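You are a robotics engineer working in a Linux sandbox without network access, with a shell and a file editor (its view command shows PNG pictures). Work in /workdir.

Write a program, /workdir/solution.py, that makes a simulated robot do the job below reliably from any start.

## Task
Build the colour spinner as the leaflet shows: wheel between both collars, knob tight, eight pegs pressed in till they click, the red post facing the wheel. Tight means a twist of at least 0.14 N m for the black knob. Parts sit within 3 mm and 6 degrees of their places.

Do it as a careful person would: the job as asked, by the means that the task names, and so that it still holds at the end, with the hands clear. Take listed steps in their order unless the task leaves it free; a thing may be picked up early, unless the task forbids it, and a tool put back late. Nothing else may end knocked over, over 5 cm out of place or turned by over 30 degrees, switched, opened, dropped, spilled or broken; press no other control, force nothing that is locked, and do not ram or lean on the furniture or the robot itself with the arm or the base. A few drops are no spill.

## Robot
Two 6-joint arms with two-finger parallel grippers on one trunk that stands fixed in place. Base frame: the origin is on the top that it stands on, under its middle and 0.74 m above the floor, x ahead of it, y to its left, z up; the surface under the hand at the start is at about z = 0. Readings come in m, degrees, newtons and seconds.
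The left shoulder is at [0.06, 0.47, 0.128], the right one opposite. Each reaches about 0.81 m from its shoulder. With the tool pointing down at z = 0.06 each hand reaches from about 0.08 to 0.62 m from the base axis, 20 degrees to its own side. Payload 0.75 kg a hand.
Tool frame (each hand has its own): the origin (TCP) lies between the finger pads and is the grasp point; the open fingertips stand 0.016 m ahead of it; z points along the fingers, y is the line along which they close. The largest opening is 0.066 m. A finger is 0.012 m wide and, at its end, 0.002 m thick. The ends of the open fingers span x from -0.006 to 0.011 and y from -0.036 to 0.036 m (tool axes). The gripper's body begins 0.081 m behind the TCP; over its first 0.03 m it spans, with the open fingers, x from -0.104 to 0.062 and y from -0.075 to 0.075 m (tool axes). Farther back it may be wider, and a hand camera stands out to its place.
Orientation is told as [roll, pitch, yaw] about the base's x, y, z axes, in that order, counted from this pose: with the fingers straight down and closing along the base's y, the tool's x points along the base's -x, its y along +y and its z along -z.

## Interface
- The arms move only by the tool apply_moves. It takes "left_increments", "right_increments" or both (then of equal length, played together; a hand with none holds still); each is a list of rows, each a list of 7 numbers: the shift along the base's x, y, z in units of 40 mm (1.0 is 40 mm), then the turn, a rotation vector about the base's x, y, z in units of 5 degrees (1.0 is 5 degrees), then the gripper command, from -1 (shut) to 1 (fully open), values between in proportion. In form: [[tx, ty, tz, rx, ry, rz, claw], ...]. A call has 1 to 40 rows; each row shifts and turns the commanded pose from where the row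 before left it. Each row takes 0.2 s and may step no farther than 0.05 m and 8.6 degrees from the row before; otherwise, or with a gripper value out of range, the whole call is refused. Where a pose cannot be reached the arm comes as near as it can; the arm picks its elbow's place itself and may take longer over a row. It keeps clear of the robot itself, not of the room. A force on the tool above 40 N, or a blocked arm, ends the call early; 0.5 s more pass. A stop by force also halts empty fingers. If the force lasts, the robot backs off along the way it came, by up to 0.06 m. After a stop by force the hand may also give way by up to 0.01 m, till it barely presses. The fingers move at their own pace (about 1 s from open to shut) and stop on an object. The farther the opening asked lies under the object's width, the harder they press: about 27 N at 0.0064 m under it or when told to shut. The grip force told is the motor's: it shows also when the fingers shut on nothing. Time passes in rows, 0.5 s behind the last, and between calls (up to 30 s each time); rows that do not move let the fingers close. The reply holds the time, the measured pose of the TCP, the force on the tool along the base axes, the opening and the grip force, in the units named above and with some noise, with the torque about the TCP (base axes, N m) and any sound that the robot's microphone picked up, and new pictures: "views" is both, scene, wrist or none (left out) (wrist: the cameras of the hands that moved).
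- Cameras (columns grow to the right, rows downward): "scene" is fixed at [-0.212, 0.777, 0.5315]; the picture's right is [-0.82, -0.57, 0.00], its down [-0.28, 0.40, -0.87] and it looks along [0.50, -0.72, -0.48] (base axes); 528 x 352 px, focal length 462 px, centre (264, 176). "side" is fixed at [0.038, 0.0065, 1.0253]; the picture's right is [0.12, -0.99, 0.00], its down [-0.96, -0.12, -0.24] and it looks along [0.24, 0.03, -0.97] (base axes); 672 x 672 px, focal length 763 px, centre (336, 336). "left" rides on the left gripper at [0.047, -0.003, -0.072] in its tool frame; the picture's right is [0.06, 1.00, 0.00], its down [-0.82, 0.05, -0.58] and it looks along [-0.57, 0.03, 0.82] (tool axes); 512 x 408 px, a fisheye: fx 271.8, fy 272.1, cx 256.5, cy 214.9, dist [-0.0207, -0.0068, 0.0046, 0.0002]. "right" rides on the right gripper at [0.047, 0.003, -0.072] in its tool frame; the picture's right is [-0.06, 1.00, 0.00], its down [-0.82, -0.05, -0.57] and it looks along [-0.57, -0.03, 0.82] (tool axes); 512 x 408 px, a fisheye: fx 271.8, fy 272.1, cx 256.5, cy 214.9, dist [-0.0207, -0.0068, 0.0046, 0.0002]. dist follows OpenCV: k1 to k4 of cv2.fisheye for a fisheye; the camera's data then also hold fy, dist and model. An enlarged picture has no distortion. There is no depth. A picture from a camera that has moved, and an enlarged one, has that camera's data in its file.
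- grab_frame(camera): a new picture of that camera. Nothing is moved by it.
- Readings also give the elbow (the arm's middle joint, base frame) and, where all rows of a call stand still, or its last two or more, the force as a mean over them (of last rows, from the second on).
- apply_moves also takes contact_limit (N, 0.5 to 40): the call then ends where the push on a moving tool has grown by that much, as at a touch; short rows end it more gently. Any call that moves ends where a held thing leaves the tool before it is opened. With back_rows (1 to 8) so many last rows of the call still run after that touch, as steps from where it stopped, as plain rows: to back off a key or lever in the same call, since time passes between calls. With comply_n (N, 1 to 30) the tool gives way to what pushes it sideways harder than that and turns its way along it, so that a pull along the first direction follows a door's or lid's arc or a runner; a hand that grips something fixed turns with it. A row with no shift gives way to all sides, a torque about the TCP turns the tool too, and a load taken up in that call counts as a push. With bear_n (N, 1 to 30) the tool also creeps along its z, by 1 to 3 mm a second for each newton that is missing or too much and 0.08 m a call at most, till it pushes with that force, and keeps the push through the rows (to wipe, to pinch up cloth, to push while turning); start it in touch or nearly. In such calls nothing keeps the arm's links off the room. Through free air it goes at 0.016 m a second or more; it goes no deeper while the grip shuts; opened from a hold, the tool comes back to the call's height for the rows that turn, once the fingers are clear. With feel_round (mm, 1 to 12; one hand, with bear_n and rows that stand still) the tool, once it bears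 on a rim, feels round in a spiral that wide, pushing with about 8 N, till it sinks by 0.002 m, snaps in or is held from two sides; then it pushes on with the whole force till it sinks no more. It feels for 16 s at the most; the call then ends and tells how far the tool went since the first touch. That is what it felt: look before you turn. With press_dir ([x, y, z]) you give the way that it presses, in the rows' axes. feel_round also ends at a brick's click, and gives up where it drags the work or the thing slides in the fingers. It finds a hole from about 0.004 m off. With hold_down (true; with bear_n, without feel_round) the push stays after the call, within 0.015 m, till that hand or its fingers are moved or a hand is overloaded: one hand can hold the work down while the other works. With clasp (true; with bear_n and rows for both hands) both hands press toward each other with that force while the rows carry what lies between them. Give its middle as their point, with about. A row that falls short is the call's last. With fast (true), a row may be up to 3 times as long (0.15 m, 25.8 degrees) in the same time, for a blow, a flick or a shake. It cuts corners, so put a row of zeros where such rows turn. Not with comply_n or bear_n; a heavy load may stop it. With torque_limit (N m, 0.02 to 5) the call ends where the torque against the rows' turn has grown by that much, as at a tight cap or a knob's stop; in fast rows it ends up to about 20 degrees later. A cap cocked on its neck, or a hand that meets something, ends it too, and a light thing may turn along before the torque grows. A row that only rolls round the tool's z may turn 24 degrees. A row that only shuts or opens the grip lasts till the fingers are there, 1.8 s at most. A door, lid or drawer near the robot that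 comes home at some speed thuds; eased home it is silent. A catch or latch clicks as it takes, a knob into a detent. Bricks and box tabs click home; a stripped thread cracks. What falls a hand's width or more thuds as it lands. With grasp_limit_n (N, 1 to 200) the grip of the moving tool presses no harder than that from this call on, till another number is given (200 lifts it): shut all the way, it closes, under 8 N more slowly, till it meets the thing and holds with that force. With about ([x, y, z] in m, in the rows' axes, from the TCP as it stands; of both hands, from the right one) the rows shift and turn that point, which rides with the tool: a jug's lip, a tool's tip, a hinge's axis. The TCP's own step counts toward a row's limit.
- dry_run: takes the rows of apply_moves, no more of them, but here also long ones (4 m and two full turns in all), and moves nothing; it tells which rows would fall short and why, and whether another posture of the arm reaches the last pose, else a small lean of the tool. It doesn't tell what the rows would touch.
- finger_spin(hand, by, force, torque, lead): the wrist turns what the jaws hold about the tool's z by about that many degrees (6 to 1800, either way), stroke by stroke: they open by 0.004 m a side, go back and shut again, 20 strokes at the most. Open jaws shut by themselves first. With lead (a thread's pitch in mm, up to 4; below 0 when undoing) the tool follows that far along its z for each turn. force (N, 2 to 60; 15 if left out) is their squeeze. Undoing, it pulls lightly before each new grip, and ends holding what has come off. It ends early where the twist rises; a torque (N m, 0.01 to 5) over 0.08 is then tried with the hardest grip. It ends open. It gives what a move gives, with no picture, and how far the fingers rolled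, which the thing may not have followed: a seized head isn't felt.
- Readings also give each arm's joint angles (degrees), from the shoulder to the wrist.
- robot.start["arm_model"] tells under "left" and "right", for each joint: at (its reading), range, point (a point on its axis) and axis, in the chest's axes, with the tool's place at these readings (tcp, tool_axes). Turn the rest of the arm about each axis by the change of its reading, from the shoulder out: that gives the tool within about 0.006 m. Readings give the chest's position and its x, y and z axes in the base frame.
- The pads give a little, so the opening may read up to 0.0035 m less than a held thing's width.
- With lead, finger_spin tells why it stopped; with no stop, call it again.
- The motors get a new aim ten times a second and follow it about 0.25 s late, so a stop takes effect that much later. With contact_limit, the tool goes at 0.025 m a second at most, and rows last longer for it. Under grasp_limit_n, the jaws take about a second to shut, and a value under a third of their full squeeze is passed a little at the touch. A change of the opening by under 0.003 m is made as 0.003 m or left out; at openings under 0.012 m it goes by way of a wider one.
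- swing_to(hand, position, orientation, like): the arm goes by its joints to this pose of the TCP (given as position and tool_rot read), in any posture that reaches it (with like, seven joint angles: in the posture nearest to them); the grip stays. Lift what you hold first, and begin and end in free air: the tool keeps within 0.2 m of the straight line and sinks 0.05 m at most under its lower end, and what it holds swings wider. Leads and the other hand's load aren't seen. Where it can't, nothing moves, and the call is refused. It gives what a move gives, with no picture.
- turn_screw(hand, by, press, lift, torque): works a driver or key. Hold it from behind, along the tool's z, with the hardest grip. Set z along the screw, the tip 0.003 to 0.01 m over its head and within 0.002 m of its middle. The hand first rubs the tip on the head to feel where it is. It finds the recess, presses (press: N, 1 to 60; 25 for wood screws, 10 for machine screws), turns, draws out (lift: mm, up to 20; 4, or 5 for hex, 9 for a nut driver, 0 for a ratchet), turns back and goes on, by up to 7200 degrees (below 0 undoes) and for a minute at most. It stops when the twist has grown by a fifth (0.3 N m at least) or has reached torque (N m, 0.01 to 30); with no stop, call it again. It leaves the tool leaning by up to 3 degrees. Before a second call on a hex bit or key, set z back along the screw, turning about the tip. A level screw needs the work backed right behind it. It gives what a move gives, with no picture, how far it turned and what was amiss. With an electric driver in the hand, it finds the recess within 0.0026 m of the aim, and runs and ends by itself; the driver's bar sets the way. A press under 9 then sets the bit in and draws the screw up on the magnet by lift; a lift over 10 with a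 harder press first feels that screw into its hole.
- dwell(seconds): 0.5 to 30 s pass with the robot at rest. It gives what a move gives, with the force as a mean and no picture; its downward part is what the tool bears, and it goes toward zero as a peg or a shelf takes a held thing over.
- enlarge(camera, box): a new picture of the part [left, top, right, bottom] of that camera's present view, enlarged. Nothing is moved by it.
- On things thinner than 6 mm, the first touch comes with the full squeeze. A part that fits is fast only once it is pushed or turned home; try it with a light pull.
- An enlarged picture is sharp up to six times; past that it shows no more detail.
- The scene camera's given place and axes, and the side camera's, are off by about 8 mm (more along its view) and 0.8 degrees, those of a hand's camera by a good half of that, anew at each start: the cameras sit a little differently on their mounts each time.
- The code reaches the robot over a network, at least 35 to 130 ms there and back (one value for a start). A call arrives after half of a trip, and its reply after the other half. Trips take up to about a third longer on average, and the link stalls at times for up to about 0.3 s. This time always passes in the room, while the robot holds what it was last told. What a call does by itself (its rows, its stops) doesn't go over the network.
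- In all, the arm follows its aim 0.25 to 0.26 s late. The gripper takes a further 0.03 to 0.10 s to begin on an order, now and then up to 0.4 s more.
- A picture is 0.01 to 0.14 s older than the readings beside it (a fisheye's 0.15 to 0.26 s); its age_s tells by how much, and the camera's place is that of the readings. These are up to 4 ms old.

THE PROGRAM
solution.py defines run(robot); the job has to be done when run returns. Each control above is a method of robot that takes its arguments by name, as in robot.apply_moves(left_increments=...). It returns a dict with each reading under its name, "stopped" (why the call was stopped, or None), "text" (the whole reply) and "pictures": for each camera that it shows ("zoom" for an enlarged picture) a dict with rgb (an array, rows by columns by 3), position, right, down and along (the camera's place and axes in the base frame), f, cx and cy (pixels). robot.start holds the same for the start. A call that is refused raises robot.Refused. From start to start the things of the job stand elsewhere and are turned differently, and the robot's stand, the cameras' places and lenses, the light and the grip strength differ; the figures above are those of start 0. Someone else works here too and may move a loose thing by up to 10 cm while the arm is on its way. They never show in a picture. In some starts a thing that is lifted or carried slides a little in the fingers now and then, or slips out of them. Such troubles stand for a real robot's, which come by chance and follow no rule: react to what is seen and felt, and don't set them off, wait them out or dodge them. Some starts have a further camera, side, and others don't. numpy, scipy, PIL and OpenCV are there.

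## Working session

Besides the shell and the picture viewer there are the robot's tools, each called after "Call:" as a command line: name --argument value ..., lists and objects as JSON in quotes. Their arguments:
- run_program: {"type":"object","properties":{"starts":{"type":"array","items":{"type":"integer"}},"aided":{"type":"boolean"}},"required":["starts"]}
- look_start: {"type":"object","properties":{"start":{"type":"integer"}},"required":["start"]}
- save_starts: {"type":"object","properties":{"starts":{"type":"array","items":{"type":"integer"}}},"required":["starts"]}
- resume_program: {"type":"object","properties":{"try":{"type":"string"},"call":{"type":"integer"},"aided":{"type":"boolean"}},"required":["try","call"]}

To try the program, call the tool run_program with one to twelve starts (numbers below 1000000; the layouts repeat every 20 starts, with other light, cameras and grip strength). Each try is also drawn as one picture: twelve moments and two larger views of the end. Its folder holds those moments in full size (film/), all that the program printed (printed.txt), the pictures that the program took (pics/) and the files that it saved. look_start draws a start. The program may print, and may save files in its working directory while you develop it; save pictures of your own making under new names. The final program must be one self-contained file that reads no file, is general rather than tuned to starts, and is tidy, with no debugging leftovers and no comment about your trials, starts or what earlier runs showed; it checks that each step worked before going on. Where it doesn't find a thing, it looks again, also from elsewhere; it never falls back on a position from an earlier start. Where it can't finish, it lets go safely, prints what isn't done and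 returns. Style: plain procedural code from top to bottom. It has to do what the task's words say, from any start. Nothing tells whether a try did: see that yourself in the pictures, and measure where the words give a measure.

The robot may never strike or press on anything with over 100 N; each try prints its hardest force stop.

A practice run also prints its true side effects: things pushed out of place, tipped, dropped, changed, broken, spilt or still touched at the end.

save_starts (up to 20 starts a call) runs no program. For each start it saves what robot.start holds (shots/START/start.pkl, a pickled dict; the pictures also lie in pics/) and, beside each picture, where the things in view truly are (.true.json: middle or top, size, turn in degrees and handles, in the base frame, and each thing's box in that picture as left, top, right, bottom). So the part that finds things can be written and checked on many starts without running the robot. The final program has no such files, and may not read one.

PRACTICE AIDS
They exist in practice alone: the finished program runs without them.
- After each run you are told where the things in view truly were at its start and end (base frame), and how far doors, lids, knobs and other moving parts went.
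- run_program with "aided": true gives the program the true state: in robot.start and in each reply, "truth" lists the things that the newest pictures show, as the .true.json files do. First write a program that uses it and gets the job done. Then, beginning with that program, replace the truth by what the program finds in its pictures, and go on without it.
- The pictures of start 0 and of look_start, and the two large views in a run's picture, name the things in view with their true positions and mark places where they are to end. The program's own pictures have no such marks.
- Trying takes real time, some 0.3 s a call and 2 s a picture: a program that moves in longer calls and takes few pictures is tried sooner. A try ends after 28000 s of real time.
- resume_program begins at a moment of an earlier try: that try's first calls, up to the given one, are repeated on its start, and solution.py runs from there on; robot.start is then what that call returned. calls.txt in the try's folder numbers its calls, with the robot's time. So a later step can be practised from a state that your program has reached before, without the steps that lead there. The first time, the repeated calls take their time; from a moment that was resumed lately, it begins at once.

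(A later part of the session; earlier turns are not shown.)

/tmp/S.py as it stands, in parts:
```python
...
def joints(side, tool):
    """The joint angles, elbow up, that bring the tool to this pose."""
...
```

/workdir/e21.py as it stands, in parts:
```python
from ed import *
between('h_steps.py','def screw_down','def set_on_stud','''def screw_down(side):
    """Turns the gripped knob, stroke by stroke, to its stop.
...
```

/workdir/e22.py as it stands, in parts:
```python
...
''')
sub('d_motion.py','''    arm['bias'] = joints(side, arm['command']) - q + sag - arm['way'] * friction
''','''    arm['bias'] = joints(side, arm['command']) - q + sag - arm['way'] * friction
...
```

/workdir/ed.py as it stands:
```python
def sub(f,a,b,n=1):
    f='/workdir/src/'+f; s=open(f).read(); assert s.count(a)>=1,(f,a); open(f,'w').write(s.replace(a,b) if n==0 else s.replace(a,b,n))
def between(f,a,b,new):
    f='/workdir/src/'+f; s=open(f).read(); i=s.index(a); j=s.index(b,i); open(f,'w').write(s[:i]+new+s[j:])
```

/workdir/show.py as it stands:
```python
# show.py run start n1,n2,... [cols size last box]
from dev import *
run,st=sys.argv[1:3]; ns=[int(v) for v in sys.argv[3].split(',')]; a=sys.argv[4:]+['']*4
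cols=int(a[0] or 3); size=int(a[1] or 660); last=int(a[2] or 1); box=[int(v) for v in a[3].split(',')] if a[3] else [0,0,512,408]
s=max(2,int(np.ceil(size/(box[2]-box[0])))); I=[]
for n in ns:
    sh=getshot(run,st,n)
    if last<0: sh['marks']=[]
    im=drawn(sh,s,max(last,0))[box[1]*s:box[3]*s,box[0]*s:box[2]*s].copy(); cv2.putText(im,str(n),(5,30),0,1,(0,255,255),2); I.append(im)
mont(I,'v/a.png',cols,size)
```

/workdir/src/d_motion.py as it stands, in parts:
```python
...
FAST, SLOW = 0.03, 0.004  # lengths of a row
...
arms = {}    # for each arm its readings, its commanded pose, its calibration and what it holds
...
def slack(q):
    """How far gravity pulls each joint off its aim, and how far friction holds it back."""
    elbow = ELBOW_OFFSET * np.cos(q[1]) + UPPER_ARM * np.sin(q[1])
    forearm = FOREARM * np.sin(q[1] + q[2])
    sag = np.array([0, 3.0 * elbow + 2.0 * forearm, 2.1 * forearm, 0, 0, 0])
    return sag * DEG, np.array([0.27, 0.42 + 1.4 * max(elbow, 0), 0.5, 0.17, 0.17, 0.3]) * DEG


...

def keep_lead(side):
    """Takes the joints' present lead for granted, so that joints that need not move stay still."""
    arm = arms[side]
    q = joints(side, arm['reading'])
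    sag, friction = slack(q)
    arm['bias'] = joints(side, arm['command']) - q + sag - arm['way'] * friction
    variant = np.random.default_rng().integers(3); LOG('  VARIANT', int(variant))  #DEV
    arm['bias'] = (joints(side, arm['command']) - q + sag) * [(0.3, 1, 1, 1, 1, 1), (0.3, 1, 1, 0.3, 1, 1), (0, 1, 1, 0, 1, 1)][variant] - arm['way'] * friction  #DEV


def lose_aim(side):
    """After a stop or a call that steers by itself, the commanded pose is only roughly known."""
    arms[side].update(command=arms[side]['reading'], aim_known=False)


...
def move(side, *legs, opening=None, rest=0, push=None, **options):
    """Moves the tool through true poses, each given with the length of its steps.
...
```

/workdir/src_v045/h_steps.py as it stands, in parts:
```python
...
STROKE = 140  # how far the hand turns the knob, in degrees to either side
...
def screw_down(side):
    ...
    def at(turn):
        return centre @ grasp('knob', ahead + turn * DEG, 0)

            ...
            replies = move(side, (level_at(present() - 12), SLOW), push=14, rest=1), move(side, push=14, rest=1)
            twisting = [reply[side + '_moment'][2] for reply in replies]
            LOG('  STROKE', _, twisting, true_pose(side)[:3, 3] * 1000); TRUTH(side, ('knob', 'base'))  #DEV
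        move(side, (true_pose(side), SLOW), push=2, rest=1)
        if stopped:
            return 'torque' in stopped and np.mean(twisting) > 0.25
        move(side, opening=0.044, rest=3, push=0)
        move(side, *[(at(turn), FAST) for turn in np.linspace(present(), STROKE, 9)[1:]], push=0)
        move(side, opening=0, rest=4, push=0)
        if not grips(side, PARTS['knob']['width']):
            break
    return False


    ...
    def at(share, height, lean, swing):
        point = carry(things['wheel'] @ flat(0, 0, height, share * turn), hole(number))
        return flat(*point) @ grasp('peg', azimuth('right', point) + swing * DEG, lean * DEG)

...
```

Call:
run_program --starts '[532,517,510,518,409,402,406,411,403,415]' --aided true

```text
start 532: the program ran to its end; ended at 966 s after 365 calls; force stops 0; side effects: none; picture: runs/048_start532/film.png
truly, at the start (base frame, m): spindle base middle [0.302, 0.142, 0.046], turned -88.0 degrees; brass collar middle [0.336, -0.109, 0.02], turned -92.0 degrees; colour wheel middle [0.331, 0.412, 0.022], turned -69.0 degrees; brass collar middle [0.333, -0.163, 0.02], turned -92.0 degrees; red marker post middle [0.355, -0.052, 0.045], turned 178.0 degrees; black knob middle [0.335, -0.239, 0.028], turned 105.0 degrees; white peg middle [0.277, -0.069, 0.02], turned -92.0 degrees; white peg middle [0.275, -0.114, 0.02], turned -92.0 degrees; white peg middle [0.273, -0.159, 0.02], turned -92.0 degrees; white peg middle [0.272, -0.204, 0.02], turned -92.0 degrees; white peg middle [0.229, -0.067, 0.02], turned -92.0 degrees; white peg middle [0.227, -0.112, 0.02], turned -92.0 degrees; white peg middle [0.225, -0.157, 0.02], turned -92.0 degrees; white peg middle [0.224, -0.202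, 0.02], turned -92.0 degrees; peg board middle [0.284, -0.137, 0.007], turned -92.0 degrees; colour spinner leaflet middle [0.594, 0.166, 0.133], turned -88.0 degrees
truly, at the end (base frame, m): spindle base middle [0.303, 0.146, 0.046], turned -89.0 degrees; brass collar middle [0.303, 0.161, 0.074], turned 148.0 degrees; colour wheel middle [0.304, 0.161, 0.052], turned -160.0 degrees; brass collar middle [0.303, 0.161, 0.03], turned -136.0 degrees; red marker post middle [0.306, 0.071, 0.049], turned -89.0 degrees; black knob middle [0.303, 0.161, 0.095], turned 116.0 degrees; white peg middle [0.275, 0.098, 0.052], turned -119.0 degrees; white peg middle [0.366, 0.133, 0.052], turned -29.0 degrees; white peg middle [0.332, 0.224, 0.052], turned 47.0 degrees; white peg middle [0.241, 0.19, 0.052], turned 135.0 degrees; white peg middle [0.328, 0.096, 0.052], turned -88.0 degrees; white peg middle [0.368, 0.185, 0.052], turned 16.0 degrees; white peg middle [0.279, 0.226, 0.052], turned 93.0 degrees; white peg middle [0.239, 0.137, 0.052], turned -163.0 degrees; wheel tray middle [0.331, 0.412, 0.007], turned -69.0 degrees; peg board middle [0.28, -0.139, 0.007], turned -93.0 degrees
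The colour spinner is built.

start 517: the program ran to its end; ended at 929 s after 342 calls; force stops 0; side effects: none; picture: runs/048_start517/film.png
truly, at the start (base frame, m): spindle base middle [0.289, 0.134, 0.046], turned 72.0 degrees; brass collar middle [0.328, -0.103, 0.02], turned -89.0 degrees; colour wheel middle [0.319, 0.412, 0.022], turned -102.0 degrees; brass collar middle [0.329, -0.157, 0.02], turned -89.0 degrees; red marker post middle [0.345, -0.046, 0.045], turned -179.0 degrees; black knob middle [0.329, -0.215, 0.028], turned -89.0 degrees; white peg middle [0.268, -0.066, 0.02], turned -89.0 degrees; white peg middle [0.268, -0.111, 0.02], turned -89.0 degrees; white peg middle [0.269, -0.156, 0.02], turned -89.0 degrees; white peg middle [0.269, -0.201, 0.02], turned -89.0 degrees; white peg middle [0.22, -0.067, 0.02], turned -89.0 degrees; white peg middle [0.22, -0.112, 0.02], turned -89.0 degrees; white peg middle [0.221, -0.157, 0.02], turned -89.0 degrees; white peg middle [0.221, -0.202, 0.02], turned -89.0 degrees; colour spinner leaflet middle [0.583, 0.11, 0.133], turned -88.0 degrees; peg board middle [0.279, -0.134, 0.007], turned -89.0 degrees
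truly, at the end (base frame, m): spindle base middle [0.288, 0.134, 0.046], turned 72.0 degrees; brass collar middle [0.284, 0.12, 0.074], turned -163.0 degrees; colour wheel middle [0.284, 0.12, 0.052], turned 152.0 degrees; brass collar middle [0.284, 0.12, 0.03], turned 21.0 degrees; red marker post middle [0.312, 0.206, 0.049], turned 71.0 degrees; black knob middle [0.284, 0.12, 0.095], turned -15.0 degrees; white peg middle [0.251, 0.06, 0.052], turned -87.0 degrees; white peg middle [0.345, 0.088, 0.052], turned 2.0 degrees; white peg middle [0.317, 0.181, 0.052], turned 91.0 degrees; white peg middle [0.223, 0.153, 0.052], turned -148.0 degrees; white peg middle [0.304, 0.054, 0.052], turned -58.0 degrees; white peg middle [0.35, 0.14, 0.052], turned 48.0 degrees; white peg middle [0.264, 0.187, 0.052], turned 137.0 degrees; white peg middle [0.218, 0.101, 0.052], turned -133.0 degrees; wheel tray middle [0.319, 0.412, 0.007], turned -102.0 degrees; peg board middle [0.278, -0.134, 0.007], turned -89.0 degrees
The colour spinner is built.

start 510: the program ran to its end; ended at 934 s after 350 calls; force stops 0; side effects: none; picture: runs/048_start510/film.png
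truly, at the start (base frame, m): spindle base middle [0.264, 0.026, 0.046], turned -93.0 degrees; brass collar middle [0.34, -0.203, 0.02], turned -90.0 degrees; colour wheel middle [0.305, 0.305, 0.022], turned -95.0 degrees; brass collar middle [0.34, -0.257, 0.02], turned -90.0 degrees; red marker post middle [0.358, -0.146, 0.045], turned 180.0 degrees; black knob middle [0.34, -0.315, 0.028], turned -90.0 degrees; white peg middle [0.28, -0.165, 0.02], turned -90.0 degrees; white peg middle [0.28, -0.21, 0.02], turned -90.0 degrees; white peg middle [0.28, -0.255, 0.02], turned -90.0 degrees; white peg middle [0.28, -0.301, 0.02], turned -90.0 degrees; white peg middle [0.232, -0.166, 0.02], turned -90.0 degrees; white peg middle [0.232, -0.211, 0.02], turned -90.0 degrees; white peg middle [0.232, -0.256, 0.02], turned -90.0 degrees; white peg middle [0.232, -0.301, 0.02], turned -90.0 degrees; red t-shirt middle [0.344, 0.576, 0.05], its own corners (two of the hem, then the upper outer ends) [[0.301, 0.478, 0.006], [0.319, 0.51, 0.005], [0.384, 0.48, 0.034], [0.369, 0.48, 0.008]], the middle of its top edge [0.366, 0.634, 0.083], 12% lying open; washing basket middle [0.35, 0.58, 0.043], turned 180.0 degrees
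truly, at the end (base frame, m): spindle base middle [0.264, 0.027, 0.046], turned -93.0 degrees; brass collar middle [0.265, 0.043, 0.074], turned -99.0 degrees; colour wheel middle [0.265, 0.043, 0.052], turned -158.0 degrees; brass collar middle [0.265, 0.042, 0.03], turned 146.0 degrees; red marker post middle [0.261, -0.048, 0.049], turned -93.0 degrees; black knob middle [0.265, 0.042, 0.095], turned -50.0 degrees; white peg middle [0.238, -0.021, 0.052], turned -83.0 degrees; white peg middle [0.329, 0.016, 0.052], turned 20.0 degrees; white peg middle [0.292, 0.106, 0.052], turned 111.0 degrees; white peg middle [0.239, 0.107, 0.052], turned 157.0 degrees; white peg middle [0.291, -0.021, 0.052], turned -39.0 degrees; white peg middle [0.329, 0.069, 0.052], turned 51.0 degrees; white peg middle [0.201, 0.069, 0.052], turned -158.0 degrees; white peg middle [0.201, 0.017, 0.052], turned 7.0 degrees; wheel tray middle [0.305, 0.305, 0.007], turned -95.0 degrees; peg board middle [0.289, -0.233, 0.007], turned -90.0 degrees
Trouble: stopped in row 5 (right hand): the held thing left the tool.
Trouble: the knob is not tight.
The colour spinner is built.

start 518: the program ran to its end; ended at 1019 s after 359 calls; force stops 0; side effects: none; picture: runs/048_start518/film.png
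truly, at the start (base frame, m): spindle base middle [0.326, 0.15, 0.046], turned -92.0 degrees; brass collar middle [0.34, -0.103, 0.02], turned -90.0 degrees; colour wheel middle [0.334, 0.41, 0.022], turned -76.0 degrees; brass collar middle [0.322, -0.154, 0.02], turned -93.0 degrees; red marker post middle [0.358, -0.046, 0.045], turned -180.0 degrees; black knob middle [0.324, -0.233, 0.028], turned -33.0 degrees; white peg middle [0.28, -0.065, 0.02], turned -90.0 degrees; white peg middle [0.28, -0.11, 0.02], turned -90.0 degrees; white peg middle [0.28, -0.155, 0.02], turned -90.0 degrees; white peg middle [0.28, -0.2, 0.02], turned -90.0 degrees; white peg middle [0.232, -0.065, 0.02], turned -90.0 degrees; white peg middle [0.232, -0.11, 0.02], turned -90.0 degrees; white peg middle [0.232, -0.155, 0.02], turned -90.0 degrees; white peg middle [0.232, -0.2, 0.02], turned -90.0 degrees; peg board middle [0.29, -0.133, 0.007], turned -90.0 degrees; colour spinner leaflet middle [0.598, 0.006, 0.133], turned -90.0 degrees
truly, at the end (base frame, m): spindle base middle [0.328, 0.156, 0.046], turned -92.0 degrees; brass collar middle [0.328, 0.171, 0.074], turned 145.0 degrees; colour wheel middle [0.328, 0.171, 0.052], turned -155.0 degrees; brass collar middle [0.328, 0.171, 0.03], turned -118.0 degrees; red marker post middle [0.326, 0.081, 0.049], turned -92.0 degrees; black knob middle [0.328, 0.171, 0.095], turned -34.0 degrees; white peg middle [0.304, 0.106, 0.052], turned -35.0 degrees; white peg middle [0.393, 0.147, 0.052], turned 55.0 degrees; white peg middle [0.352, 0.235, 0.053], turned 55.0 degrees; white peg middle [0.263, 0.195, 0.052], turned -112.0 degrees; white peg middle [0.357, 0.108, 0.052], turned -81.0 degrees; white peg middle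 [0.39, 0.2, 0.052], turned 10.0 degrees; white peg middle [0.299, 0.234, 0.052], turned 100.0 degrees; white peg middle [0.265, 0.142, 0.052], turned -171.0 degrees; wheel tray middle [0.334, 0.41, 0.007], turned -76.0 degrees; peg board middle [0.288, -0.135, 0.007], turned -90.0 degrees
The colour spinner is built.

start 409: the program ran to its end; ended at 940 s after 350 calls; force stops 0; side effects: none; picture: runs/048_start409/film.png
truly, at the start (base frame, m): spindle base middle [0.312, 0.131, 0.046], turned 173.0 degrees; brass collar middle [0.34, -0.103, 0.02], turned -90.0 degrees; colour wheel middle [0.341, 0.408, 0.022], turned -96.0 degrees; brass collar middle [0.34, -0.157, 0.02], turned -90.0 degrees; red marker post middle [0.358, -0.046, 0.045], turned -180.0 degrees; black knob middle [0.321, -0.224, 0.028], turned -63.0 degrees; white peg middle [0.28, -0.065, 0.02], turned -90.0 degrees; white peg middle [0.28, -0.11, 0.02], turned -90.0 degrees; white peg middle [0.28, -0.155, 0.02], turned -90.0 degrees; white peg middle [0.28, -0.2, 0.02], turned -90.0 degrees; white peg middle [0.232, -0.065, 0.02], turned -90.0 degrees; white peg middle [0.232, -0.11, 0.02], turned -90.0 degrees; white peg middle [0.232, -0.155, 0.02], turned -90.0 degrees; white peg middle [0.232, -0.2, 0.02], turned -90.0 degrees; peg board middle [0.29, -0.133, 0.007], turned -90.0 degrees; colour spinner leaflet middle [0.574, 0.249, 0.133], turned -91.0 degrees
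truly, at the end (base frame, m): spindle base middle [0.312, 0.131, 0.046], turned 173.0 degrees; brass collar middle [0.327, 0.129, 0.074], turned -83.0 degrees; colour wheel middle [0.327, 0.129, 0.052], turned -163.0 degrees; brass collar middle [0.327, 0.129, 0.03], turned -68.0 degrees; red marker post middle [0.238, 0.141, 0.049], turned 173.0 degrees; black knob middle [0.327, 0.129, 0.095], turned 23.0 degrees; white peg middle [0.295, 0.068, 0.052], turned -91.0 degrees; white peg middle [0.388, 0.097, 0.052], turned 1.0 degrees; white peg middle [0.36, 0.19, 0.052], turned 91.0 degrees; white peg middle [0.266, 0.162, 0.052], turned -149.0 degrees; white peg middle [0.347, 0.063, 0.052], turned -44.0 degrees; white peg middle [0.393, 0.149, 0.052], turned 46.0 degrees; white peg middle [0.307, 0.195, 0.052], turned 150.0 degrees; white peg middle [0.261, 0.109, 0.052], turned -87.0 degrees; wheel tray middle [0.341, 0.408, 0.007], turned -96.0 degrees; colour spinner leaflet middle [0.574, 0.249, 0.133], turned -91.0 degrees
The colour spinner is built.

start 402: the program ran to its end; ended at 1012 s after 374 calls; force stops 0; side effects: none; picture: runs/048_start402/film.png
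truly, at the start (base frame, m): spindle base middle [0.321, 0.132, 0.046], turned -157.0 degrees; brass collar middle [0.34, -0.103, 0.02], turned -90.0 degrees; colour wheel middle [0.29, 0.415, 0.022], turned -91.0 degrees; brass collar middle [0.352, -0.144, 0.02], turned 34.0 degrees; red marker post middle [0.358, -0.046, 0.045], turned 180.0 degrees; black knob middle [0.34, -0.215, 0.028], turned -90.0 degrees; white peg middle [0.28, -0.065, 0.02], turned -90.0 degrees; white peg middle [0.28, -0.11, 0.02], turned -90.0 degrees; white peg middle [0.28, -0.155, 0.02], turned -90.0 degrees; white peg middle [0.28, -0.2, 0.02], turned -90.0 degrees; white peg middle [0.232, -0.066, 0.02], turned -90.0 degrees; white peg middle [0.232, -0.111, 0.02], turned -90.0 degrees; white peg middle [0.232, -0.156, 0.02], turned -90.0 degrees; white peg middle [0.232, -0.201, 0.02], turned -90.0 degrees; peg board middle [0.29, -0.133, 0.007], turned -90.0 degrees; colour spinner leaflet middle [0.595, 0.092, 0.133], turned -93.0 degrees
truly, at the end (base frame, m): spindle base middle [0.322, 0.135, 0.046], turned -157.0 degrees; brass collar middle [0.336, 0.141, 0.074], turned 132.0 degrees; colour wheel middle [0.336, 0.141, 0.052], turned -162.0 degrees; brass collar middle [0.336, 0.141, 0.03], turned 6.0 degrees; red marker post middle [0.252, 0.106, 0.049], turned -157.0 degrees; black knob middle [0.336, 0.141, 0.095], turned 11.0 degrees; white peg middle [0.304, 0.08, 0.052], turned -73.0 degrees; white peg middle [0.397, 0.11, 0.052], turned 32.0 degrees; white peg middle [0.367, 0.203, 0.052], turned 138.0 degrees; white peg middle [0.274, 0.173, 0.052], turned -118.0 degrees; white peg middle [0.357, 0.076, 0.052], turned -28.0 degrees; white peg middle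 [0.401, 0.162, 0.052], turned 77.0 degrees; white peg middle [0.315, 0.207, 0.052], turned -176.0 degrees; white peg middle [0.27, 0.12, 0.052], turned -87.0 degrees; wheel tray middle [0.29, 0.415, 0.007], turned -91.0 degrees; peg board middle [0.289, -0.135, 0.007], turned -90.0 degrees
The colour spinner is built.

start 406: the program ran to its end; ended at 1059 s after 393 calls; force stops 0; side effects: none; picture: runs/048_start406/film.png
truly, at the start (base frame, m): spindle base middle [0.239, 0.123, 0.046], turned 156.0 degrees; brass collar middle [0.34, -0.103, 0.02], turned -90.0 degrees; colour wheel middle [0.307, 0.433, 0.022], turned -83.0 degrees; brass collar middle [0.327, -0.163, 0.02], turned -13.0 degrees; red marker post middle [0.358, -0.046, 0.045], turned 180.0 degrees; black knob middle [0.34, -0.215, 0.028], turned -90.0 degrees; white peg middle [0.28, -0.065, 0.02], turned -90.0 degrees; white peg middle [0.28, -0.11, 0.02], turned -90.0 degrees; white peg middle [0.28, -0.155, 0.02], turned -90.0 degrees; white peg middle [0.28, -0.2, 0.02], turned -90.0 degrees; white peg middle [0.232, -0.066, 0.02], turned -90.0 degrees; white peg middle [0.232, -0.111, 0.02], turned -90.0 degrees; white peg middle [0.232, -0.156, 0.02], turned -90.0 degrees; white peg middle [0.232, -0.201, 0.02], turned -90.0 degrees; peg board middle [0.29, -0.133, 0.007], turned -90.0 degrees; colour spinner leaflet middle [0.584, 0.165, 0.133], turned -92.0 degrees
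truly, at the end (base frame, m): spindle base middle [0.239, 0.123, 0.046], turned 156.0 degrees; brass collar middle [0.253, 0.118, 0.074], turned -122.0 degrees; colour wheel middle [0.253, 0.118, 0.052], turned -152.0 degrees; brass collar middle [0.253, 0.117, 0.03], turned 34.0 degrees; red marker post middle [0.17, 0.154, 0.049], turned 156.0 degrees; black knob middle [0.253, 0.117, 0.095], turned -50.0 degrees; white peg middle [0.232, 0.052, 0.052], turned -76.0 degrees; white peg middle [0.319, 0.097, 0.052], turned 14.0 degrees; white peg middle [0.273, 0.184, 0.052], turned 118.0 degrees; white peg middle [0.187, 0.138, 0.052], turned -169.0 degrees; white peg middle [0.285, 0.057, 0.052], turned -47.0 degrees; white peg middle [0.314, 0.15, 0.052], turned 73.0 degrees; white peg middle [0.221, 0.179, 0.052], turned 149.0 degrees; white peg middle [0.192, 0.086, 0.052], turned -77.0 degrees; wheel tray middle [0.307, 0.433, 0.007], turned -83.0 degrees; peg board middle [0.29, -0.136, 0.007], turned -90.0 degrees
The colour spinner is built.

start 411: the program ran to its end; ended at 1245 s after 443 calls; force stops 0; side effects: none; picture: runs/048_start411/film.png
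truly, at the start (base frame, m): spindle base middle [0.29, 0.139, 0.046], turned 159.0 degrees; brass collar middle [0.34, -0.103, 0.02], turned -90.0 degrees; colour wheel middle [0.297, 0.415, 0.022], turned -109.0 degrees; brass collar middle [0.34, -0.157, 0.02], turned -90.0 degrees; red marker post middle [0.358, -0.046, 0.045], turned 180.0 degrees; black knob middle [0.34, -0.215, 0.028], turned -90.0 degrees; white peg middle [0.28, -0.065, 0.02], turned -90.0 degrees; white peg middle [0.28, -0.11, 0.02], turned -90.0 degrees; white peg middle [0.28, -0.155, 0.02], turned -90.0 degrees; white peg middle [0.28, -0.201, 0.02], turned -90.0 degrees; white peg middle [0.232, -0.066, 0.02], turned -90.0 degrees; white peg middle [0.232, -0.111, 0.02], turned -90.0 degrees; white peg middle [0.232, -0.156, 0.02], turned -90.0 degrees; white peg middle [0.232, -0.201, 0.02], turned -90.0 degrees; peg board middle [0.29, -0.133, 0.007], turned -90.0 degrees; colour spinner leaflet middle [0.593, 0.132, 0.133], turned -85.0 degrees
truly, at the end (base frame, m): spindle base middle [0.289, 0.136, 0.046], turned 159.0 degrees; brass collar middle [0.303, 0.131, 0.074], turned -117.0 degrees; colour wheel middle [0.303, 0.131, 0.052], turned 155.0 degrees; brass collar middle [0.303, 0.131, 0.03], turned -56.0 degrees; red marker post middle [0.219, 0.164, 0.049], turned 160.0 degrees; black knob middle [0.303, 0.131, 0.095], turned -19.0 degrees; white peg middle [0.366, 0.102, 0.052], turned 5.0 degrees; white peg middle [0.332, 0.194, 0.052], turned 95.0 degrees; white peg middle [0.275, 0.068, 0.052], turned 138.0 degrees; white peg middle [0.327, 0.066, 0.052], turned -180.0 degrees; white peg middle [0.368, 0.155, 0.053], turned 49.0 degrees; white peg middle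 [0.279, 0.196, 0.052], turned 140.0 degrees; white peg middle [0.241, 0.16, 0.052], turned -175.0 degrees; white peg middle [0.239, 0.107, 0.052], turned -114.0 degrees; wheel tray middle [0.297, 0.415, 0.007], turned -109.0 degrees; peg board middle [0.29, -0.135, 0.007], turned -90.0 degrees
Trouble: stopped in row 13 (right hand): the held thing left the tool.
Trouble: stopped in row 7 (right hand): the held thing left the tool.
Trouble: stopped in row 11 (right hand): the held thing left the tool.
Trouble: the base is not where it was.
Trouble: the base is not where it was.
The colour spinner is built.

start 403: the program ran to its end; ended at 929 s after 347 calls; force stops 0; side effects: none; picture: runs/048_start403/film.png
truly, at the start (base frame, m): spindle base middle [0.291, 0.133, 0.046], turned -104.0 degrees; brass collar middle [0.34, -0.091, 0.02], turned -38.0 degrees; colour wheel middle [0.303, 0.407, 0.022], turned -96.0 degrees; brass collar middle [0.344, -0.164, 0.02], turned 118.0 degrees; red marker post middle [0.345, -0.044, 0.045], turned -177.0 degrees; black knob middle [0.336, -0.214, 0.028], turned -87.0 degrees; white peg middle [0.269, -0.067, 0.02], turned -87.0 degrees; white peg middle [0.271, -0.112, 0.02], turned -87.0 degrees; white peg middle [0.273, -0.157, 0.02], turned -87.0 degrees; white peg middle [0.275, -0.202, 0.02], turned -87.0 degrees; white peg middle [0.221, -0.07, 0.02], turned -87.0 degrees; white peg middle [0.223, -0.114, 0.02], turned -87.0 degrees; white peg middle [0.225, -0.159, 0.02], turned -87.0 degrees; white peg middle [0.227, -0.204, 0.02], turned -87.0 degrees; colour spinner leaflet middle [0.573, 0.088, 0.133], turned -91.0 degrees; peg board middle [0.282, -0.134, 0.007], turned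 -87.0 degrees
truly, at the end (base frame, m): spindle base middle [0.29, 0.133, 0.046], turned -104.0 degrees; brass collar middle [0.294, 0.148, 0.074], turned -133.0 degrees; colour wheel middle [0.294, 0.148, 0.052], turned 157.0 degrees; brass collar middle [0.294, 0.148, 0.03], turned -26.0 degrees; red marker post middle [0.272, 0.06, 0.049], turned -104.0 degrees; black knob middle [0.294, 0.148, 0.095], turned -33.0 degrees; white peg middle [0.267, 0.084, 0.052], turned -97.0 degrees; white peg middle [0.357, 0.121, 0.052], turned 9.0 degrees; white peg middle [0.321, 0.211, 0.052], turned 99.0 degrees; white peg middle [0.23, 0.175, 0.052], turned -172.0 degrees; white peg middle [0.32, 0.084, 0.052], turned -51.0 degrees; white peg middle [0.358, 0.174, 0.052], turned 69.0 degrees; white peg middle [0.268, 0.212, 0.052], turned 129.0 degrees; white peg middle [0.23, 0.122, 0.052], turned -96.0 degrees; wheel tray middle [0.303, 0.407, 0.007], turned -96.0 degrees; peg board middle [0.282, -0.135, 0.007], turned -87.0 degrees
The colour spinner is built.

start 415: the program ran to its end; ended at 934 s after 340 calls; force stops 0; side effects: none; picture: runs/048_start415/film.png
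truly, at the start (base frame, m): spindle base middle [0.294, 0.128, 0.046], turned -96.0 degrees; brass collar middle [0.324, -0.101, 0.02], turned 137.0 degrees; colour wheel middle [0.309, 0.418, 0.022], turned -104.0 degrees; brass collar middle [0.342, -0.156, 0.02], turned -87.0 degrees; red marker post middle [0.354, -0.044, 0.045], turned -177.0 degrees; black knob middle [0.344, -0.214, 0.028], turned -87.0 degrees; white peg middle [0.277, -0.067, 0.02], turned -87.0 degrees; white peg middle [0.28, -0.112, 0.02], turned -87.0 degrees; white peg middle [0.282, -0.157, 0.02], turned -87.0 degrees; white peg middle [0.284, -0.202, 0.02], turned -87.0 degrees; white peg middle [0.23, -0.069, 0.02], turned -87.0 degrees; white peg middle [0.232, -0.114, 0.02], turned -87.0 degrees; white peg middle [0.234, -0.159, 0.02], turned -87.0 degrees; white peg middle [0.236, -0.204, 0.02], turned -87.0 degrees; colour spinner leaflet middle [0.585, 0.173, 0.133], turned -96.0 degrees; peg board middle [0.291, -0.134, 0.007], turned -87.0 degrees
truly, at the end (base frame, m): spindle base middle [0.295, 0.131, 0.046], turned -96.0 degrees; brass collar middle [0.296, 0.146, 0.074], turned -11.0 degrees; colour wheel middle [0.296, 0.146, 0.052], turned 157.0 degrees; brass collar middle [0.297, 0.146, 0.03], turned -120.0 degrees; red marker post middle [0.286, 0.055, 0.049], turned -96.0 degrees; black knob middle [0.296, 0.146, 0.095], turned -41.0 degrees; white peg middle [0.27, 0.083, 0.052], turned -83.0 degrees; white peg middle [0.36, 0.119, 0.052], turned 8.0 degrees; white peg middle [0.323, 0.21, 0.052], turned 114.0 degrees; white peg middle [0.233, 0.173, 0.052], turned -140.0 degrees; white peg middle [0.322, 0.082, 0.052], turned -53.0 degrees; white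 peg middle [0.361, 0.172, 0.052], turned 53.0 degrees; white peg middle [0.27, 0.21, 0.052], turned 159.0 degrees; white peg middle [0.232, 0.12, 0.052], turned -112.0 degrees; wheel tray middle [0.309, 0.418, 0.007], turned -104.0 degrees; peg board middle [0.291, -0.134, 0.007], turned -87.0 degrees
The colour spinner is built.
```

```bash
cd /workdir; grep -v '^#' t102.txt | cut -c1-200 | head -20; tail -1 t102.txt; cat > t103.py <<'E'
import re,glob,sys,numpy as np
np.set_printoptions(precision=2,suppress=True,linewidth=200)
A=lambda s: np.array(s.split(),float)
rows=[]
for d in sorted(sum((glob.glob(f'/workdir/runs/{r}_start*') for r in sys.argv[1:]),[])):
    t=open(d+'/log.txt').read()
    for p in t.split('PICK peg ')[1:]:
        p=p.split('PICK')[0].split('TROUBLE')[0]
        parts=p.split('  LAND ')
        for k,(before,q) in enumerate(zip(parts,parts[1:])):
            pr=re.findall(r'PRESS (\d+) \[(.*?)\] \[(.*?)\] (\w+)',q)
            if not pr: continue
            land=A(re.match(r'\S+ \S+ \[(.*?)\]',q)[1]); hv=A(re.findall(r'hover miss \[(.*?)\]',before)[-1]); v=re.findall(r'VARIANT (\d)',before)
            rows.append((int(v[-1]) if v else -1,k,land[1]-hv[1],land[1],land[0],A(pr[0][1])[1]-land[1],A(pr[0][1])[0],pr[-1][3]=='True'))
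R=np.array(rows,float)
for v in np.unique(R[:,0]):
    X=R[R[:,0]==v]; print(v,len(X),'ok %.2f first %.2f'%(X[:,-1].mean(),X[X[:,1]==0,-1].mean()),'dy y x p4dy p4x',X[:,2:7].mean(0),X[:,2:7].std(0))
E
python3 t103.py 048 045; grep -E "STROKE|seated knob|TROUBLE|STOP" runs/048_start510/log.txt | cut -c1-170
```

```text
034 218 37 board knob old [array([ 324., -241.,    0.])] new [array([ 320., -236.,   13.])]
# 034 20 271
-1.0 155 ok 0.61 first 0.68 dy y x p4dy p4x [-0.55 -0.56  0.03 -0.19  0.49] [0.62 0.71 0.47 0.34 0.81]
0.0 22 ok 0.95 first 0.95 dy y x p4dy p4x [-0.1  -0.09 -0.17 -0.06  0.02] [0.23 0.32 0.27 0.34 0.27]
1.0 36 ok 0.89 first 0.90 dy y x p4dy p4x [-0.13  0.04 -0.06 -0.01  0.26] [0.36 0.33 0.48 0.26 0.73]
2.0 33 ok 0.82 first 0.83 dy y x p4dy p4x [ 0.09  0.1  -0.11  0.07  0.16] [0.46 0.52 0.32 0.39 0.55]
STOP stopped in row 5 (right hand): the held thing left the tool; the commanded pose is now the measured one stopped in row 5 (right hand): the held thing left the tool; 
TROUBLE stopped in row 5 (right hand): the held thing left the tool
   seated knob [ 0.3 -0.1 -0.1] 0.00 0.02
STOP stopped in row 18 (right hand): the torque grew by the amount asked; the commanded pose is now the measured one stopped in row 18 (right hand): the torque grew by th
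  STROKE 8 [0.23, 0.25] [260.7  32.  111.5]
TROUBLE the knob is not tight
   seated knob [-0.2  0.4 -2.5] 0.83 1.00
STOP stopped in row 3 (left hand): the torque grew by the amount asked; the commanded pose is now the measured one stopped in row 3 (left hand): the torque grew by the am
  STROKE 0 [0.82, 0.68] [260.9  41.8 101.1]
   seated knob [-0.  -0.2 -0.4] 0.65 0.98
```

```bash
cd /workdir && for s in 518 411; do echo == $s; grep -E "PRESS.*True|heard|TROUBLE" runs/048_start$s/log.txt | sed -E 's/.*(heard.*)/\1/' | cut -c1-70 | tr '\n' '|' ; echo; done
```

```text
== 518
heard: snap|  PRESS 12 [-0.3 -0.2 -2. ] [ 1.5  2.6 11.3] True|heard: snap|  PRESS 8 [ 0.1  0.1 -1.7] [-1.1 -2.3  9.1] True|heard: snap|  PRESS 8 [ 0.2  0.2 -2. ] [-1.9 -0.4  9.7] True|heard: snap|  PRESS 15 [-0.2 -1.  -2.5] [ 1.6  4.7 14.4] True|heard: snap|  PRESS 12 [-0.1  1.1 -2.1] [ 0.1  0.1 12.8] True|heard: snap|  PRESS 12 [-0.4  0.3 -2.2] [ 2.3  4.1 11.9] True|heard: snap|  PRESS 12 [ 0.2 -0.2 -2.3] [ 0.6  0.1 13.4] True|heard: snap|  PRESS 12 [-0.8 -0.2 -2.1] [ 3.5  6.1 11.6] True|
== 411
heard: snap|  PRESS 8 [-0.3  0.3 -2.2] [-0.8 -0.4  8. ] True|heard: thud | stopped in row 13 (right hand): the held thing left the |TROUBLE stopped in row 13 (right hand): the held thing left the tool|heard: snap|  PRESS 8 [ 0.3  0.3 -1.9] [-0.7 -1.6  9.9] True|heard: snap|  PRESS 12 [-0.1  0.2 -1.9] [-1.  -2.1 13.9] True|heard: snap|  PRESS 12 [-0.1  0.2 -1.9] [0.8 2.3 9.8] True|heard: snap|  PRESS 15 [ 0.8 -0.3 -2.4] [ 0.5  0.6 13. ] True|heard: snap|  PRESS 12 [ 0.  -0.  -1.9] [-0.7 -1.  11.8] True|heard: snap|  PRESS 8 [-1.4 -1.1 -1.6] [2.2 5.3 9. ] True|TROUBLE stopped in row 7 (right hand): the held thing left the tool|heard: thud | stopped in row 11 (right hand): the held thing left the |TROUBLE stopped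 in row 11 (right hand): the held thing left the tool|heard: snap|  PRESS 8 [-0.9 -0.2 -1.6] [ 0.   2.2 10.9] True|TROUBLE the base is not where it was|TROUBLE the base is not where it was|
```

```bash
cd /workdir && n=$(grep -n "STROKE 8" runs/048_start510/log.txt | cut -d: -f1); sed -n "$((n-17)),$((n+3))p" runs/048_start510/log.txt | sed -E 's/ dq \[[^]]*\]//; s/ +/ /g' | cut -c1-220; echo; grep -h STROKE runs/04[58]_start*/log.txt | cut -c1-70 | tr '\n' '|'
```

```text
 move r 392.7 [263.7 40.2 112.1] miss [ 2.7 -2. -0.3] [-0.4 -0. 0.1 0.1 0.2 -0.6] F [1.1 4. 0.7] M [-22. -5. -4.] lead [ 0.1 -0.3 -0.2 -0. 0.2 -0.2] w 0.0297 33.3 
 move r 394.0 [263.6 40.5 111.8] miss [ 4. 1.1 -0.2] [-0.3 0.1 -0.1 -0.2 -0.6 -0. ] F [2.7 0.9 9.3] M [37. 11. 7.] lead [ 0.6 1.8 1.2 -0.1 0.8 0.5] w 0.0297 32.9 
 move r 404.8 [257.9 43.4 110.1] miss [-1.9 4. -1.9] [ 0.5 0.4 -0.3 -0.5 -0.6 -0.1] F [ 4.2 9. 11.3] M [-18. 36. 13.] lead [-0.2 1.6 1.4 0.1 0.9 0.6] w 0.0294 33.4 
 move r 405.9 [257.9 43.4 110.1] miss [-0. -0. 0.] [ 0. -0. 0. -0. -0. 0.2] F [1.5 2.8 5.8] M [-14. 23. 4.] lead [ 0.3 0.9 0.7 -0.1 0.2 0.3] w 0.0294 33.3 
 move r 407.2 [257.2 41.8 107. ] miss [-0.7 -1.6 -3.2] [ 0. 0.3 0. -0. 0.5 -0. ] F [ 0.9 -1.2 1.4] M [ 4. -2. 0.] lead [ 0.3 0.6 0.7 -0.1 -0.3 0.3] w 0.0444 0.0 
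 move r 418.3 [261.2 41. 112.8] miss [1.5 1.6 6.9] [-0. -0.5 -0.4 -0.1 -0.2 0.4] F [ 1. 1.1 -0.7] M [-4. -3. -3.] lead [-0.2 -0.3 -0.1 0.1 -0. -0.5] w 0.0444 0.0 
 move r 420.1 [262.9 39.9 112.6] miss [ 1.8 -1.1 -0.2] [-0.2 -0. 0.1 0.1 0. -0.2] F [0.1 1.1 1.1] M [-2. 3. -5.] lead [ 0. -0.3 -0.1 0. -0.1 -0.3] w 0.0295 32.5 
 move r 421.2 [262.9 40.3 112.3] miss [ 3.2 0.9 -0.2] [-0.2 -0.1 0.3 -0.2 -0.9 0.1] F [ 1.6 2. 10.8] M [40. 12. 6.] lead [ 0.5 2.1 0.8 -0. 1.1 0.3] w 0.0294 32.9 
 move r 432.1 [258. 43. 110.7] miss [-1.8 3.6 -1.9] [ 0.5 0.3 -0.3 -0.6 -0.6 -0.2] F [ 5.1 9. 10.6] M [-9. 23. 9.] lead [-0.2 1.6 1.4 0.1 0.8 0.7] w 0.0294 33.1 
 move r 433.1 [258. 42.9 110.8] miss [-0. -0.1 0.1] [-0. -0. 0.1 -0. -0. 0.2] F [ 0.1 -1.5 2.1] M [ 7. 15. 7.] lead [ 0.3 1. 0.6 -0.1 0.2 0.3] w 0.0294 33.1 
 move r 434.4 [257.5 41.7 106.8] miss [-0.5 -1.2 -4.1] [ 0. 0.5 -0.1 -0. 0.4 -0. ] F [1.1 1.6 1.2] M [-6. 2. 2.] lead [ 0.3 0.5 0.7 -0.1 -0.2 0.3] w 0.0444 0.1 
 move r 445.5 [261.1 41.4 112.1] miss [1.4 2. 6.2] [ 0. -0.5 -0.3 -0.2 -0.4 0.3] F [ 2.3 4. -0.2] M [-4. 6. -4.] lead [-0.3 -0.4 -0.1 0.1 0.1 -0.5] w 0.0444 0.1 
 move r 447.2 [263.9 40.3 112.2] miss [ 2.9 -1.1 0.1] [-0.3 0. -0. 0. 0. -0.1] F [1.6 4.8 1.7] M [-9. 2. -2.] lead [ 0.1 -0.4 -0.1 0.1 0.1 -0.3] w 0.0293 33.1 
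 move r 448.5 [263.9 40.5 111.9] miss [ 4.3 1.2 -0.3] [-0.3 0.3 -0.5 -0.2 -0.3 0.1] F [ 1.4 0.1 10.1] M [43. 14. 10.] lead [ 0.6 1.6 1.6 -0.1 0.5 0.4] w 0.0291 32.9 
STOP stopped in row 18 (right hand): the torque grew by the amount asked; the commanded pose is now the measured one stopped in row 18 (right hand): the torque grew by the amount asked; the commanded pose is now the meas
 move r 457.0 [260.8 32. 111.5] miss [ 1.1 -7.4 -0.4] [-0. -0.2 0.5 -1. 1.4 -0.8] F [-2.1 -8.4 13.2] M [-35. 24. 23.] lead [ 0.3 2.6 0.8 0.7 -1.6 1.2] w 0.0268 33.0 
 move r 457.8 [260.7 32. 111.5] miss [-0.1 0. -0. ] [ 0. -0. 0. -0. -0. 0.] F [ -2.3 -10. 12.1] M [-32. 24. 25.] lead [ 0.3 2.6 0.8 0.7 -1.5 1.2] w 0.0268 33.0 
 STROKE 8 [0.23, 0.25] [260.7 32. 111.5]
 move r 458.8 [260.7 31.9 111.7] miss [ 0. -0.1 0.2] [ 0.1 0. -0.1 -0.1 0.1 0.1] F [-0.3 -0.5 -0.3] M [-7. 16. 3.] lead [ 0.2 0.9 0.7 0.1 -0.3 0.4] w 0.0268 32.6 
 move r 460.6 [260.4 32.3 112.5] miss [-0.3 0.4 0.8] [ 0.1 -0. -0.1 -0.2 0. 0. ] F [-0.7 -1. -0.7] M [2. 2. 0.] lead [ 0.1 1. 0.8 0.3 -0.3 0.4] w 0.0488 0.1 
 move r 462.8 [261. 33.9 176.7] miss [ 0.5 1.6 14.4] [ 0.1 -0.8 -1.4 -0.3 0.3 -0.5] F [-2.5 -6. -1.6] M [ 3. 1. -3.] lead [ 0.2 1.5 0.9 0.3 -0.1 0.4] w 0.0488 0.1 

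  STROKE 8 [0.59, 0.62] [304.5 162.1 103.1]|  STROKE 8 [0.49, 0.47] [298.3 156.1 105.4]|  STROKE 8 [0.65, 0.62] [236.8 130.5 105.6]|  STROKE 8 [0.45, 0.45] [293.  107.3 104.9]|  STROKE 8 [0.45, 0.44] [272.7 150.1 105.6]|  STROKE 8 [0.41, 0.36] [261.8  37.2 106.8]|  STROKE 8 [0.59, 0.59] [305.  159.1 105. ]|  STROKE 8 [0.61, 0.63] [268.   35.1 105.8]|  STROKE 8 [0.6, 0.6] [304.5 145.8 105.3]|  STROKE 8 [0.38, 0.26] [326.9 161.9 105.8]|  STROKE 8 [0.63, 0.57] [335.9 144.9 105.6]|  STROKE 8 [0.47, 0.45] [335.6 131.6 105. ]|  STROKE 8 [0.7, 0.58] [334.9 141.7 105.6]|  STROKE 8 [0.65, 0.65] [302.5 146.8 106.5]|  STROKE 8 [0.66, 0.59] [258.2 117.6 105.5]|  STROKE 8 [0.67, 0.69] [332.1 126.1 105.1]|  STROKE 8 [0.38, 0.33] [304.  130.7 104.4]|  STROKE 8 [0.51, 0.46] [301.4 144.2 105.3]|  STROKE 8 [0.23, 0.25] [260.7  32.  111.5]|  STROKE 0 [0.82, 0.68] [260.9  41.8 101.1]|  STROKE 8 [0.47, 0.5] [282.1 120.5 105.9]|  STROKE 8 [0.51, 0.46] [331.2 167.7 105.8]|  STROKE 8 [0.45, 0.44] [309.2 163.4 105.3]|
```

```bash
cd /workdir && cat > e23.py <<'E'
from ed import *
between('d_motion.py','def keep_lead(side):','def lose_aim','''def keep_lead(side):
    """Takes the joints' present lead for granted, so that joints that need not move stay still.

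    Most of the first joint's lead is taken back, or that joint creeps on while the others move.
    """
    arm = arms[side]
    q = joints(side, arm['reading'])
    sag, friction = slack(q)
    lead = joints(side, arm['command']) - q + sag
    arm['bias'] = lead * [0.3, 1, 1, 1, 1, 1] - arm['way'] * friction


''')
sub('h_steps.py','''        move(side, opening=0, rest=4, push=0)
''','''        move(side, (at(STROKE), SLOW), push=0)
        move(side, opening=0, rest=4, push=0)
''')
E
python3 e23.py; L=runs/048_start411/log.txt; n=$(grep -n "PICK post" $L | head -1 | cut -d: -f1); tail -n +$n $L | grep -v "  move" | cut -c1-120 | head -48; ls runs/048_start510/state*
```

```text
PICK post right lean 0.0 spin 180 yaw -179 merit 0.82 relay [-0. -0.  1.]
SHOT 184 right
see board 0.88 111 [-0.4 -0.4 -0. ] [ 0.1 -0.1 -0. ] at [ 289.5 -133.9    0.6] -89.8 err [-0.3  0.1 -0.2  0.9  0.   2.5]
   refit post [340.2 -46.7  14.7] [-0. -0.  1.] 0.96
SHOT 185 right
see board 0.79 90 [ 0.  -0.2 -0.1] [ 0.1 -0.  -0. ] at [ 289.2 -134.     0.6] -89.9 err [-0.3  0.1 -0.2  0.9  0.   2.5] 
   refit post [339.9 -46.8  14.4] [-0. -0.  1.] 0.84
   pick miss [ 0.4  1.6 -0.1]
SHOT 186 right
   held post 1.00 [-0.2 -0.  -0.3] [ 0.2 -0.1  0.1] in tool [ 3.5 -0.  59.7] world [339.8 -49.3  42.4] [-0.  -0.1]
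   putting 0.94
SHOT 187 right
   held post 1.00 [-0.   0.1  0.1] [-0.1 -0.1 -0.2] in tool [ 3.4 -0.1 59.6] world [338.3 -46.1 131.5] [ 0.4 -0.1]
see board 0.79 91 [ 1.6  0.5 -0. ] [ 0.  -0.  -0.1] at [ 289.7 -135.5    0.6] -90.0 err [-0.3  0.1 -0.2  0.9  0.   2.5] 
SHOT 188 right
   held post 0.97 [ 0.1  0.1 -0.4] [-0.  -0.1 -0.1] in tool [ 3.5 -0.2 60. ] world [338.8 -48.   32.4] [0.2 0.1]
see board 0.77 75 [ 0.3 -0.1  0.1] [-0.  0. -0.] at [ 289.6 -135.8    0.6] -90.0 err [-0.3  0.1 -0.2  0.9  0.   2.5] [ 0
   hover miss [0.8 0.9 0.6]
SHOT 189 right
   held post 0.97 [ 0.   0.1 -0. ] [ 0.  -0.  -0.1] in tool [ 3.5 -0.2 60.1] world [339.  -48.3  31.5] [-0.1 -0.1]
see board 0.73 69 [0.1 0.1 0. ] [ 0.  0. -0.] at [ 289.8 -135.9    0.6] -90.1 err [-0.3  0.1 -0.2  0.9  0.   2.5] [ 0.1 
   hover miss [ 0.7  0.9 -0.2]
SHOT 190 right
   held post 0.97 [ 0.   0.1 -0. ] [ 0.   0.  -0.1] in tool [ 3.5 -0.3 60.1] world [340.  -48.7  31.3] [-0.2  0. ]
see board 0.74 69 [-0.1  0.   0.1] [-0.  0. -0.] at [ 289.8 -135.8    0.6] -90.1 err [-0.3  0.1 -0.2  0.9  0.   2.5] [ 0
   hover miss [ 0.2 -0.1 -0.4]
SHOT 191 right
see board 0.93 210 [-0.2 -0.2 -0. ] [ 0.   0.  -0.1] at [ 289.7 -135.6    0.6] -90.1 err [-0.3  0.1 -0.2  0.9  0.   2.5]
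   spot post [339.9 -48.5  52.7] [-0. -0.  1.] -90 0.81 col 1.00
PICK post left lean 15 spin 0 yaw -90 merit 0.78  [-0. -0.  1.]
SHOT 192 left
see board 0.93 142 [-0.5 -0.   0.7] [ 0.  -0.1 -0.1] at [ 289.6 -135.2    0.5] -90.2 err [-0.3  0.2 -0.2  1.   0.1  2.5]
   refit post [340.2 -47.7  15.1] [-0. -0.  1.] 0.93
SHOT 193 left
see board 0.84 102 [0.6 0.  0.2] [-0.  -0.   0.1] at [ 289.6 -135.8    0.5] -90.2 err [-0.3  0.3 -0.3  1.   0.1  2.5] [ 
   refit post [340.2 -47.1  15.3] [-0. -0.  1.] 0.98
   pick miss [-0.5 -0.9  2.9]
SHOT 194 left
see board 0.84 103 [-0.1 -0.2  0.2] [-0. -0. -0.] at [ 289.4 -135.7    0.4] -90.2 err [-0.3  0.3 -0.3  1.   0.1  2.5] [ 
   refit post [340.  -46.9  15.4] [-0. -0.  1.] 1.00
   pick miss [-0.6 -0.3 -1.2]
SHOT 195 left
   held post 0.85 [ 0.2  0.2 -0.3] [ 0.3 -0.5 -0.1] in tool [14.9  0.4 57.2] world [339.8 -46.2  44. ] [-0.2  0.2]
   putting 0.87
SHOT 196 left
   held post 0.72 [ 1.7  0.1 -0.7] [-0.  -0.1 -0. ] in tool [13.4  0.5 58.3] world [203.9 170.9 128.1] [ 0.1 -0.1]
see base 0.70 73 [-0.6  0.9  0. ] [ 0.  -0.   0.1] at [289.9 135.4  -0.2] 158.6 err [-0.3  0.3 -0.3  1.   0.1  2.5] [ 0.
SHOT 197 left
runs/048_start510/state000.pkl
runs/048_start510/state011.pkl
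runs/048_start510/state036.pkl
runs/048_start510/state057.pkl
runs/048_start510/state073.pkl
runs/048_start510/state173.pkl
runs/048_start510/state191.pkl
runs/048_start510/state211.pkl
runs/048_start510/state230.pkl
runs/048_start510/state250.pkl
runs/048_start510/state271.pkl
runs/048_start510/state290.pkl
runs/048_start510/state311.pkl
runs/048_start510/state331.pkl
runs/048_start510/state347.pkl
```

```bash
cd /workdir && L=runs/048_start411/log.txt; n=$(grep -n "SHOT 197" $L | head -1 | cut -d: -f1); tail -n +$n $L | grep -v "  move" | sed -E 's/ err .*//; s/ in tool.*//' | cut -c1-100 | head -44; python3 show.py 48 411 197,200 2 600 3 >/dev/null 2>&1
```

```text
SHOT 197 left
   held post 0.85 [-0.7  0.   0.5] [ 0.2 -0.6  0.1]
lost base 0.49295774647887325 35
TROUBLE the base is not where it was
SHOT 198 right
see base 0.94 116 [ 0.6 -0.5  0.1] [ 0.   0.  -0.1] at [289.5 136.   -0.2] 158.5
   seated post [-0.2  0.3  0.9] 0.00 0.00
   putting 0.87
SHOT 199 left
   held post 0.76 [ 0.5 -0.1 -0.6] [-0.3  0.8 -0. ]
see base 0.73 76 [-0.5  0.7  0. ] [ 0. -0. -0.] at [289.7 135.3  -0.2] 158.5
SHOT 200 left
   held post 0.77 [-0.6 -0.   0.4] [ 0.1 -1.8  0.1]
see base 0.56 36 [-0.9  0.1  0.1] [ 0.  -0.   0.1] at [290.4 134.9  -0.2] 158.6
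   hover miss [-3.2 -1.3 -1.1]
SHOT 201 left
   held post 0.83 [-0.2  0.   0.2] [ 0.1 -0.3  0.1]
lost base 0.5285714285714286 37
TROUBLE the base is not where it was
SHOT 202 right
see base 0.94 116 [ 1.2 -1.   0.1] [ 0.  0. -0.] at [289.7 136.3  -0.2] 158.6
   seated post [0.1 0.3 0.8] 0.00 0.00
   putting 0.88
SHOT 203 left
   held post 0.83 [ 0.8 -0.1 -0.8] [-0.3  0.6  0. ]
see base 0.77 79 [-0.4  0.9  0. ] [ 0.  -0.   0.1] at [289.7 135.4  -0.2] 158.7
SHOT 204 left
   held post 0.81 [-0.8 -0.   0.5] [ 0.2 -0.7  0. ]
see base 0.59 38 [-0.3  0.4  0.1] [ 0.  -0.   0.1] at [289.8 135.   -0.2] 158.7
   hover miss [-2.8 -0.6 -0.4]
SHOT 205 left
   held post 0.96 [-0.2  0.   0.1] [-0.  -0.   0.1]
see base 0.58 41 [ 0.1 -0.1  0.1] [ 0.  -0.   0.1] at [289.7 135.2  -0.2] 158.8
   hover miss [-0.6 -0.2  0.2]
  POST 8 [-0.2 -0.3  1. ] [-2.   2.1 16.7]
  POST 14 [-1.6  0.1 -0.1] [ 0.1  1.9 16.5]
SHOT 206 left
see base 0.67 82 [ 0.7 -0.6  0. ] [-0.  -0.  -0.3] at [289.3 135.9  -0.2] 158.5
   seated post [-0.2 -0.1 -0.7] 0.89 0.96
CHECK 14 call 440
```

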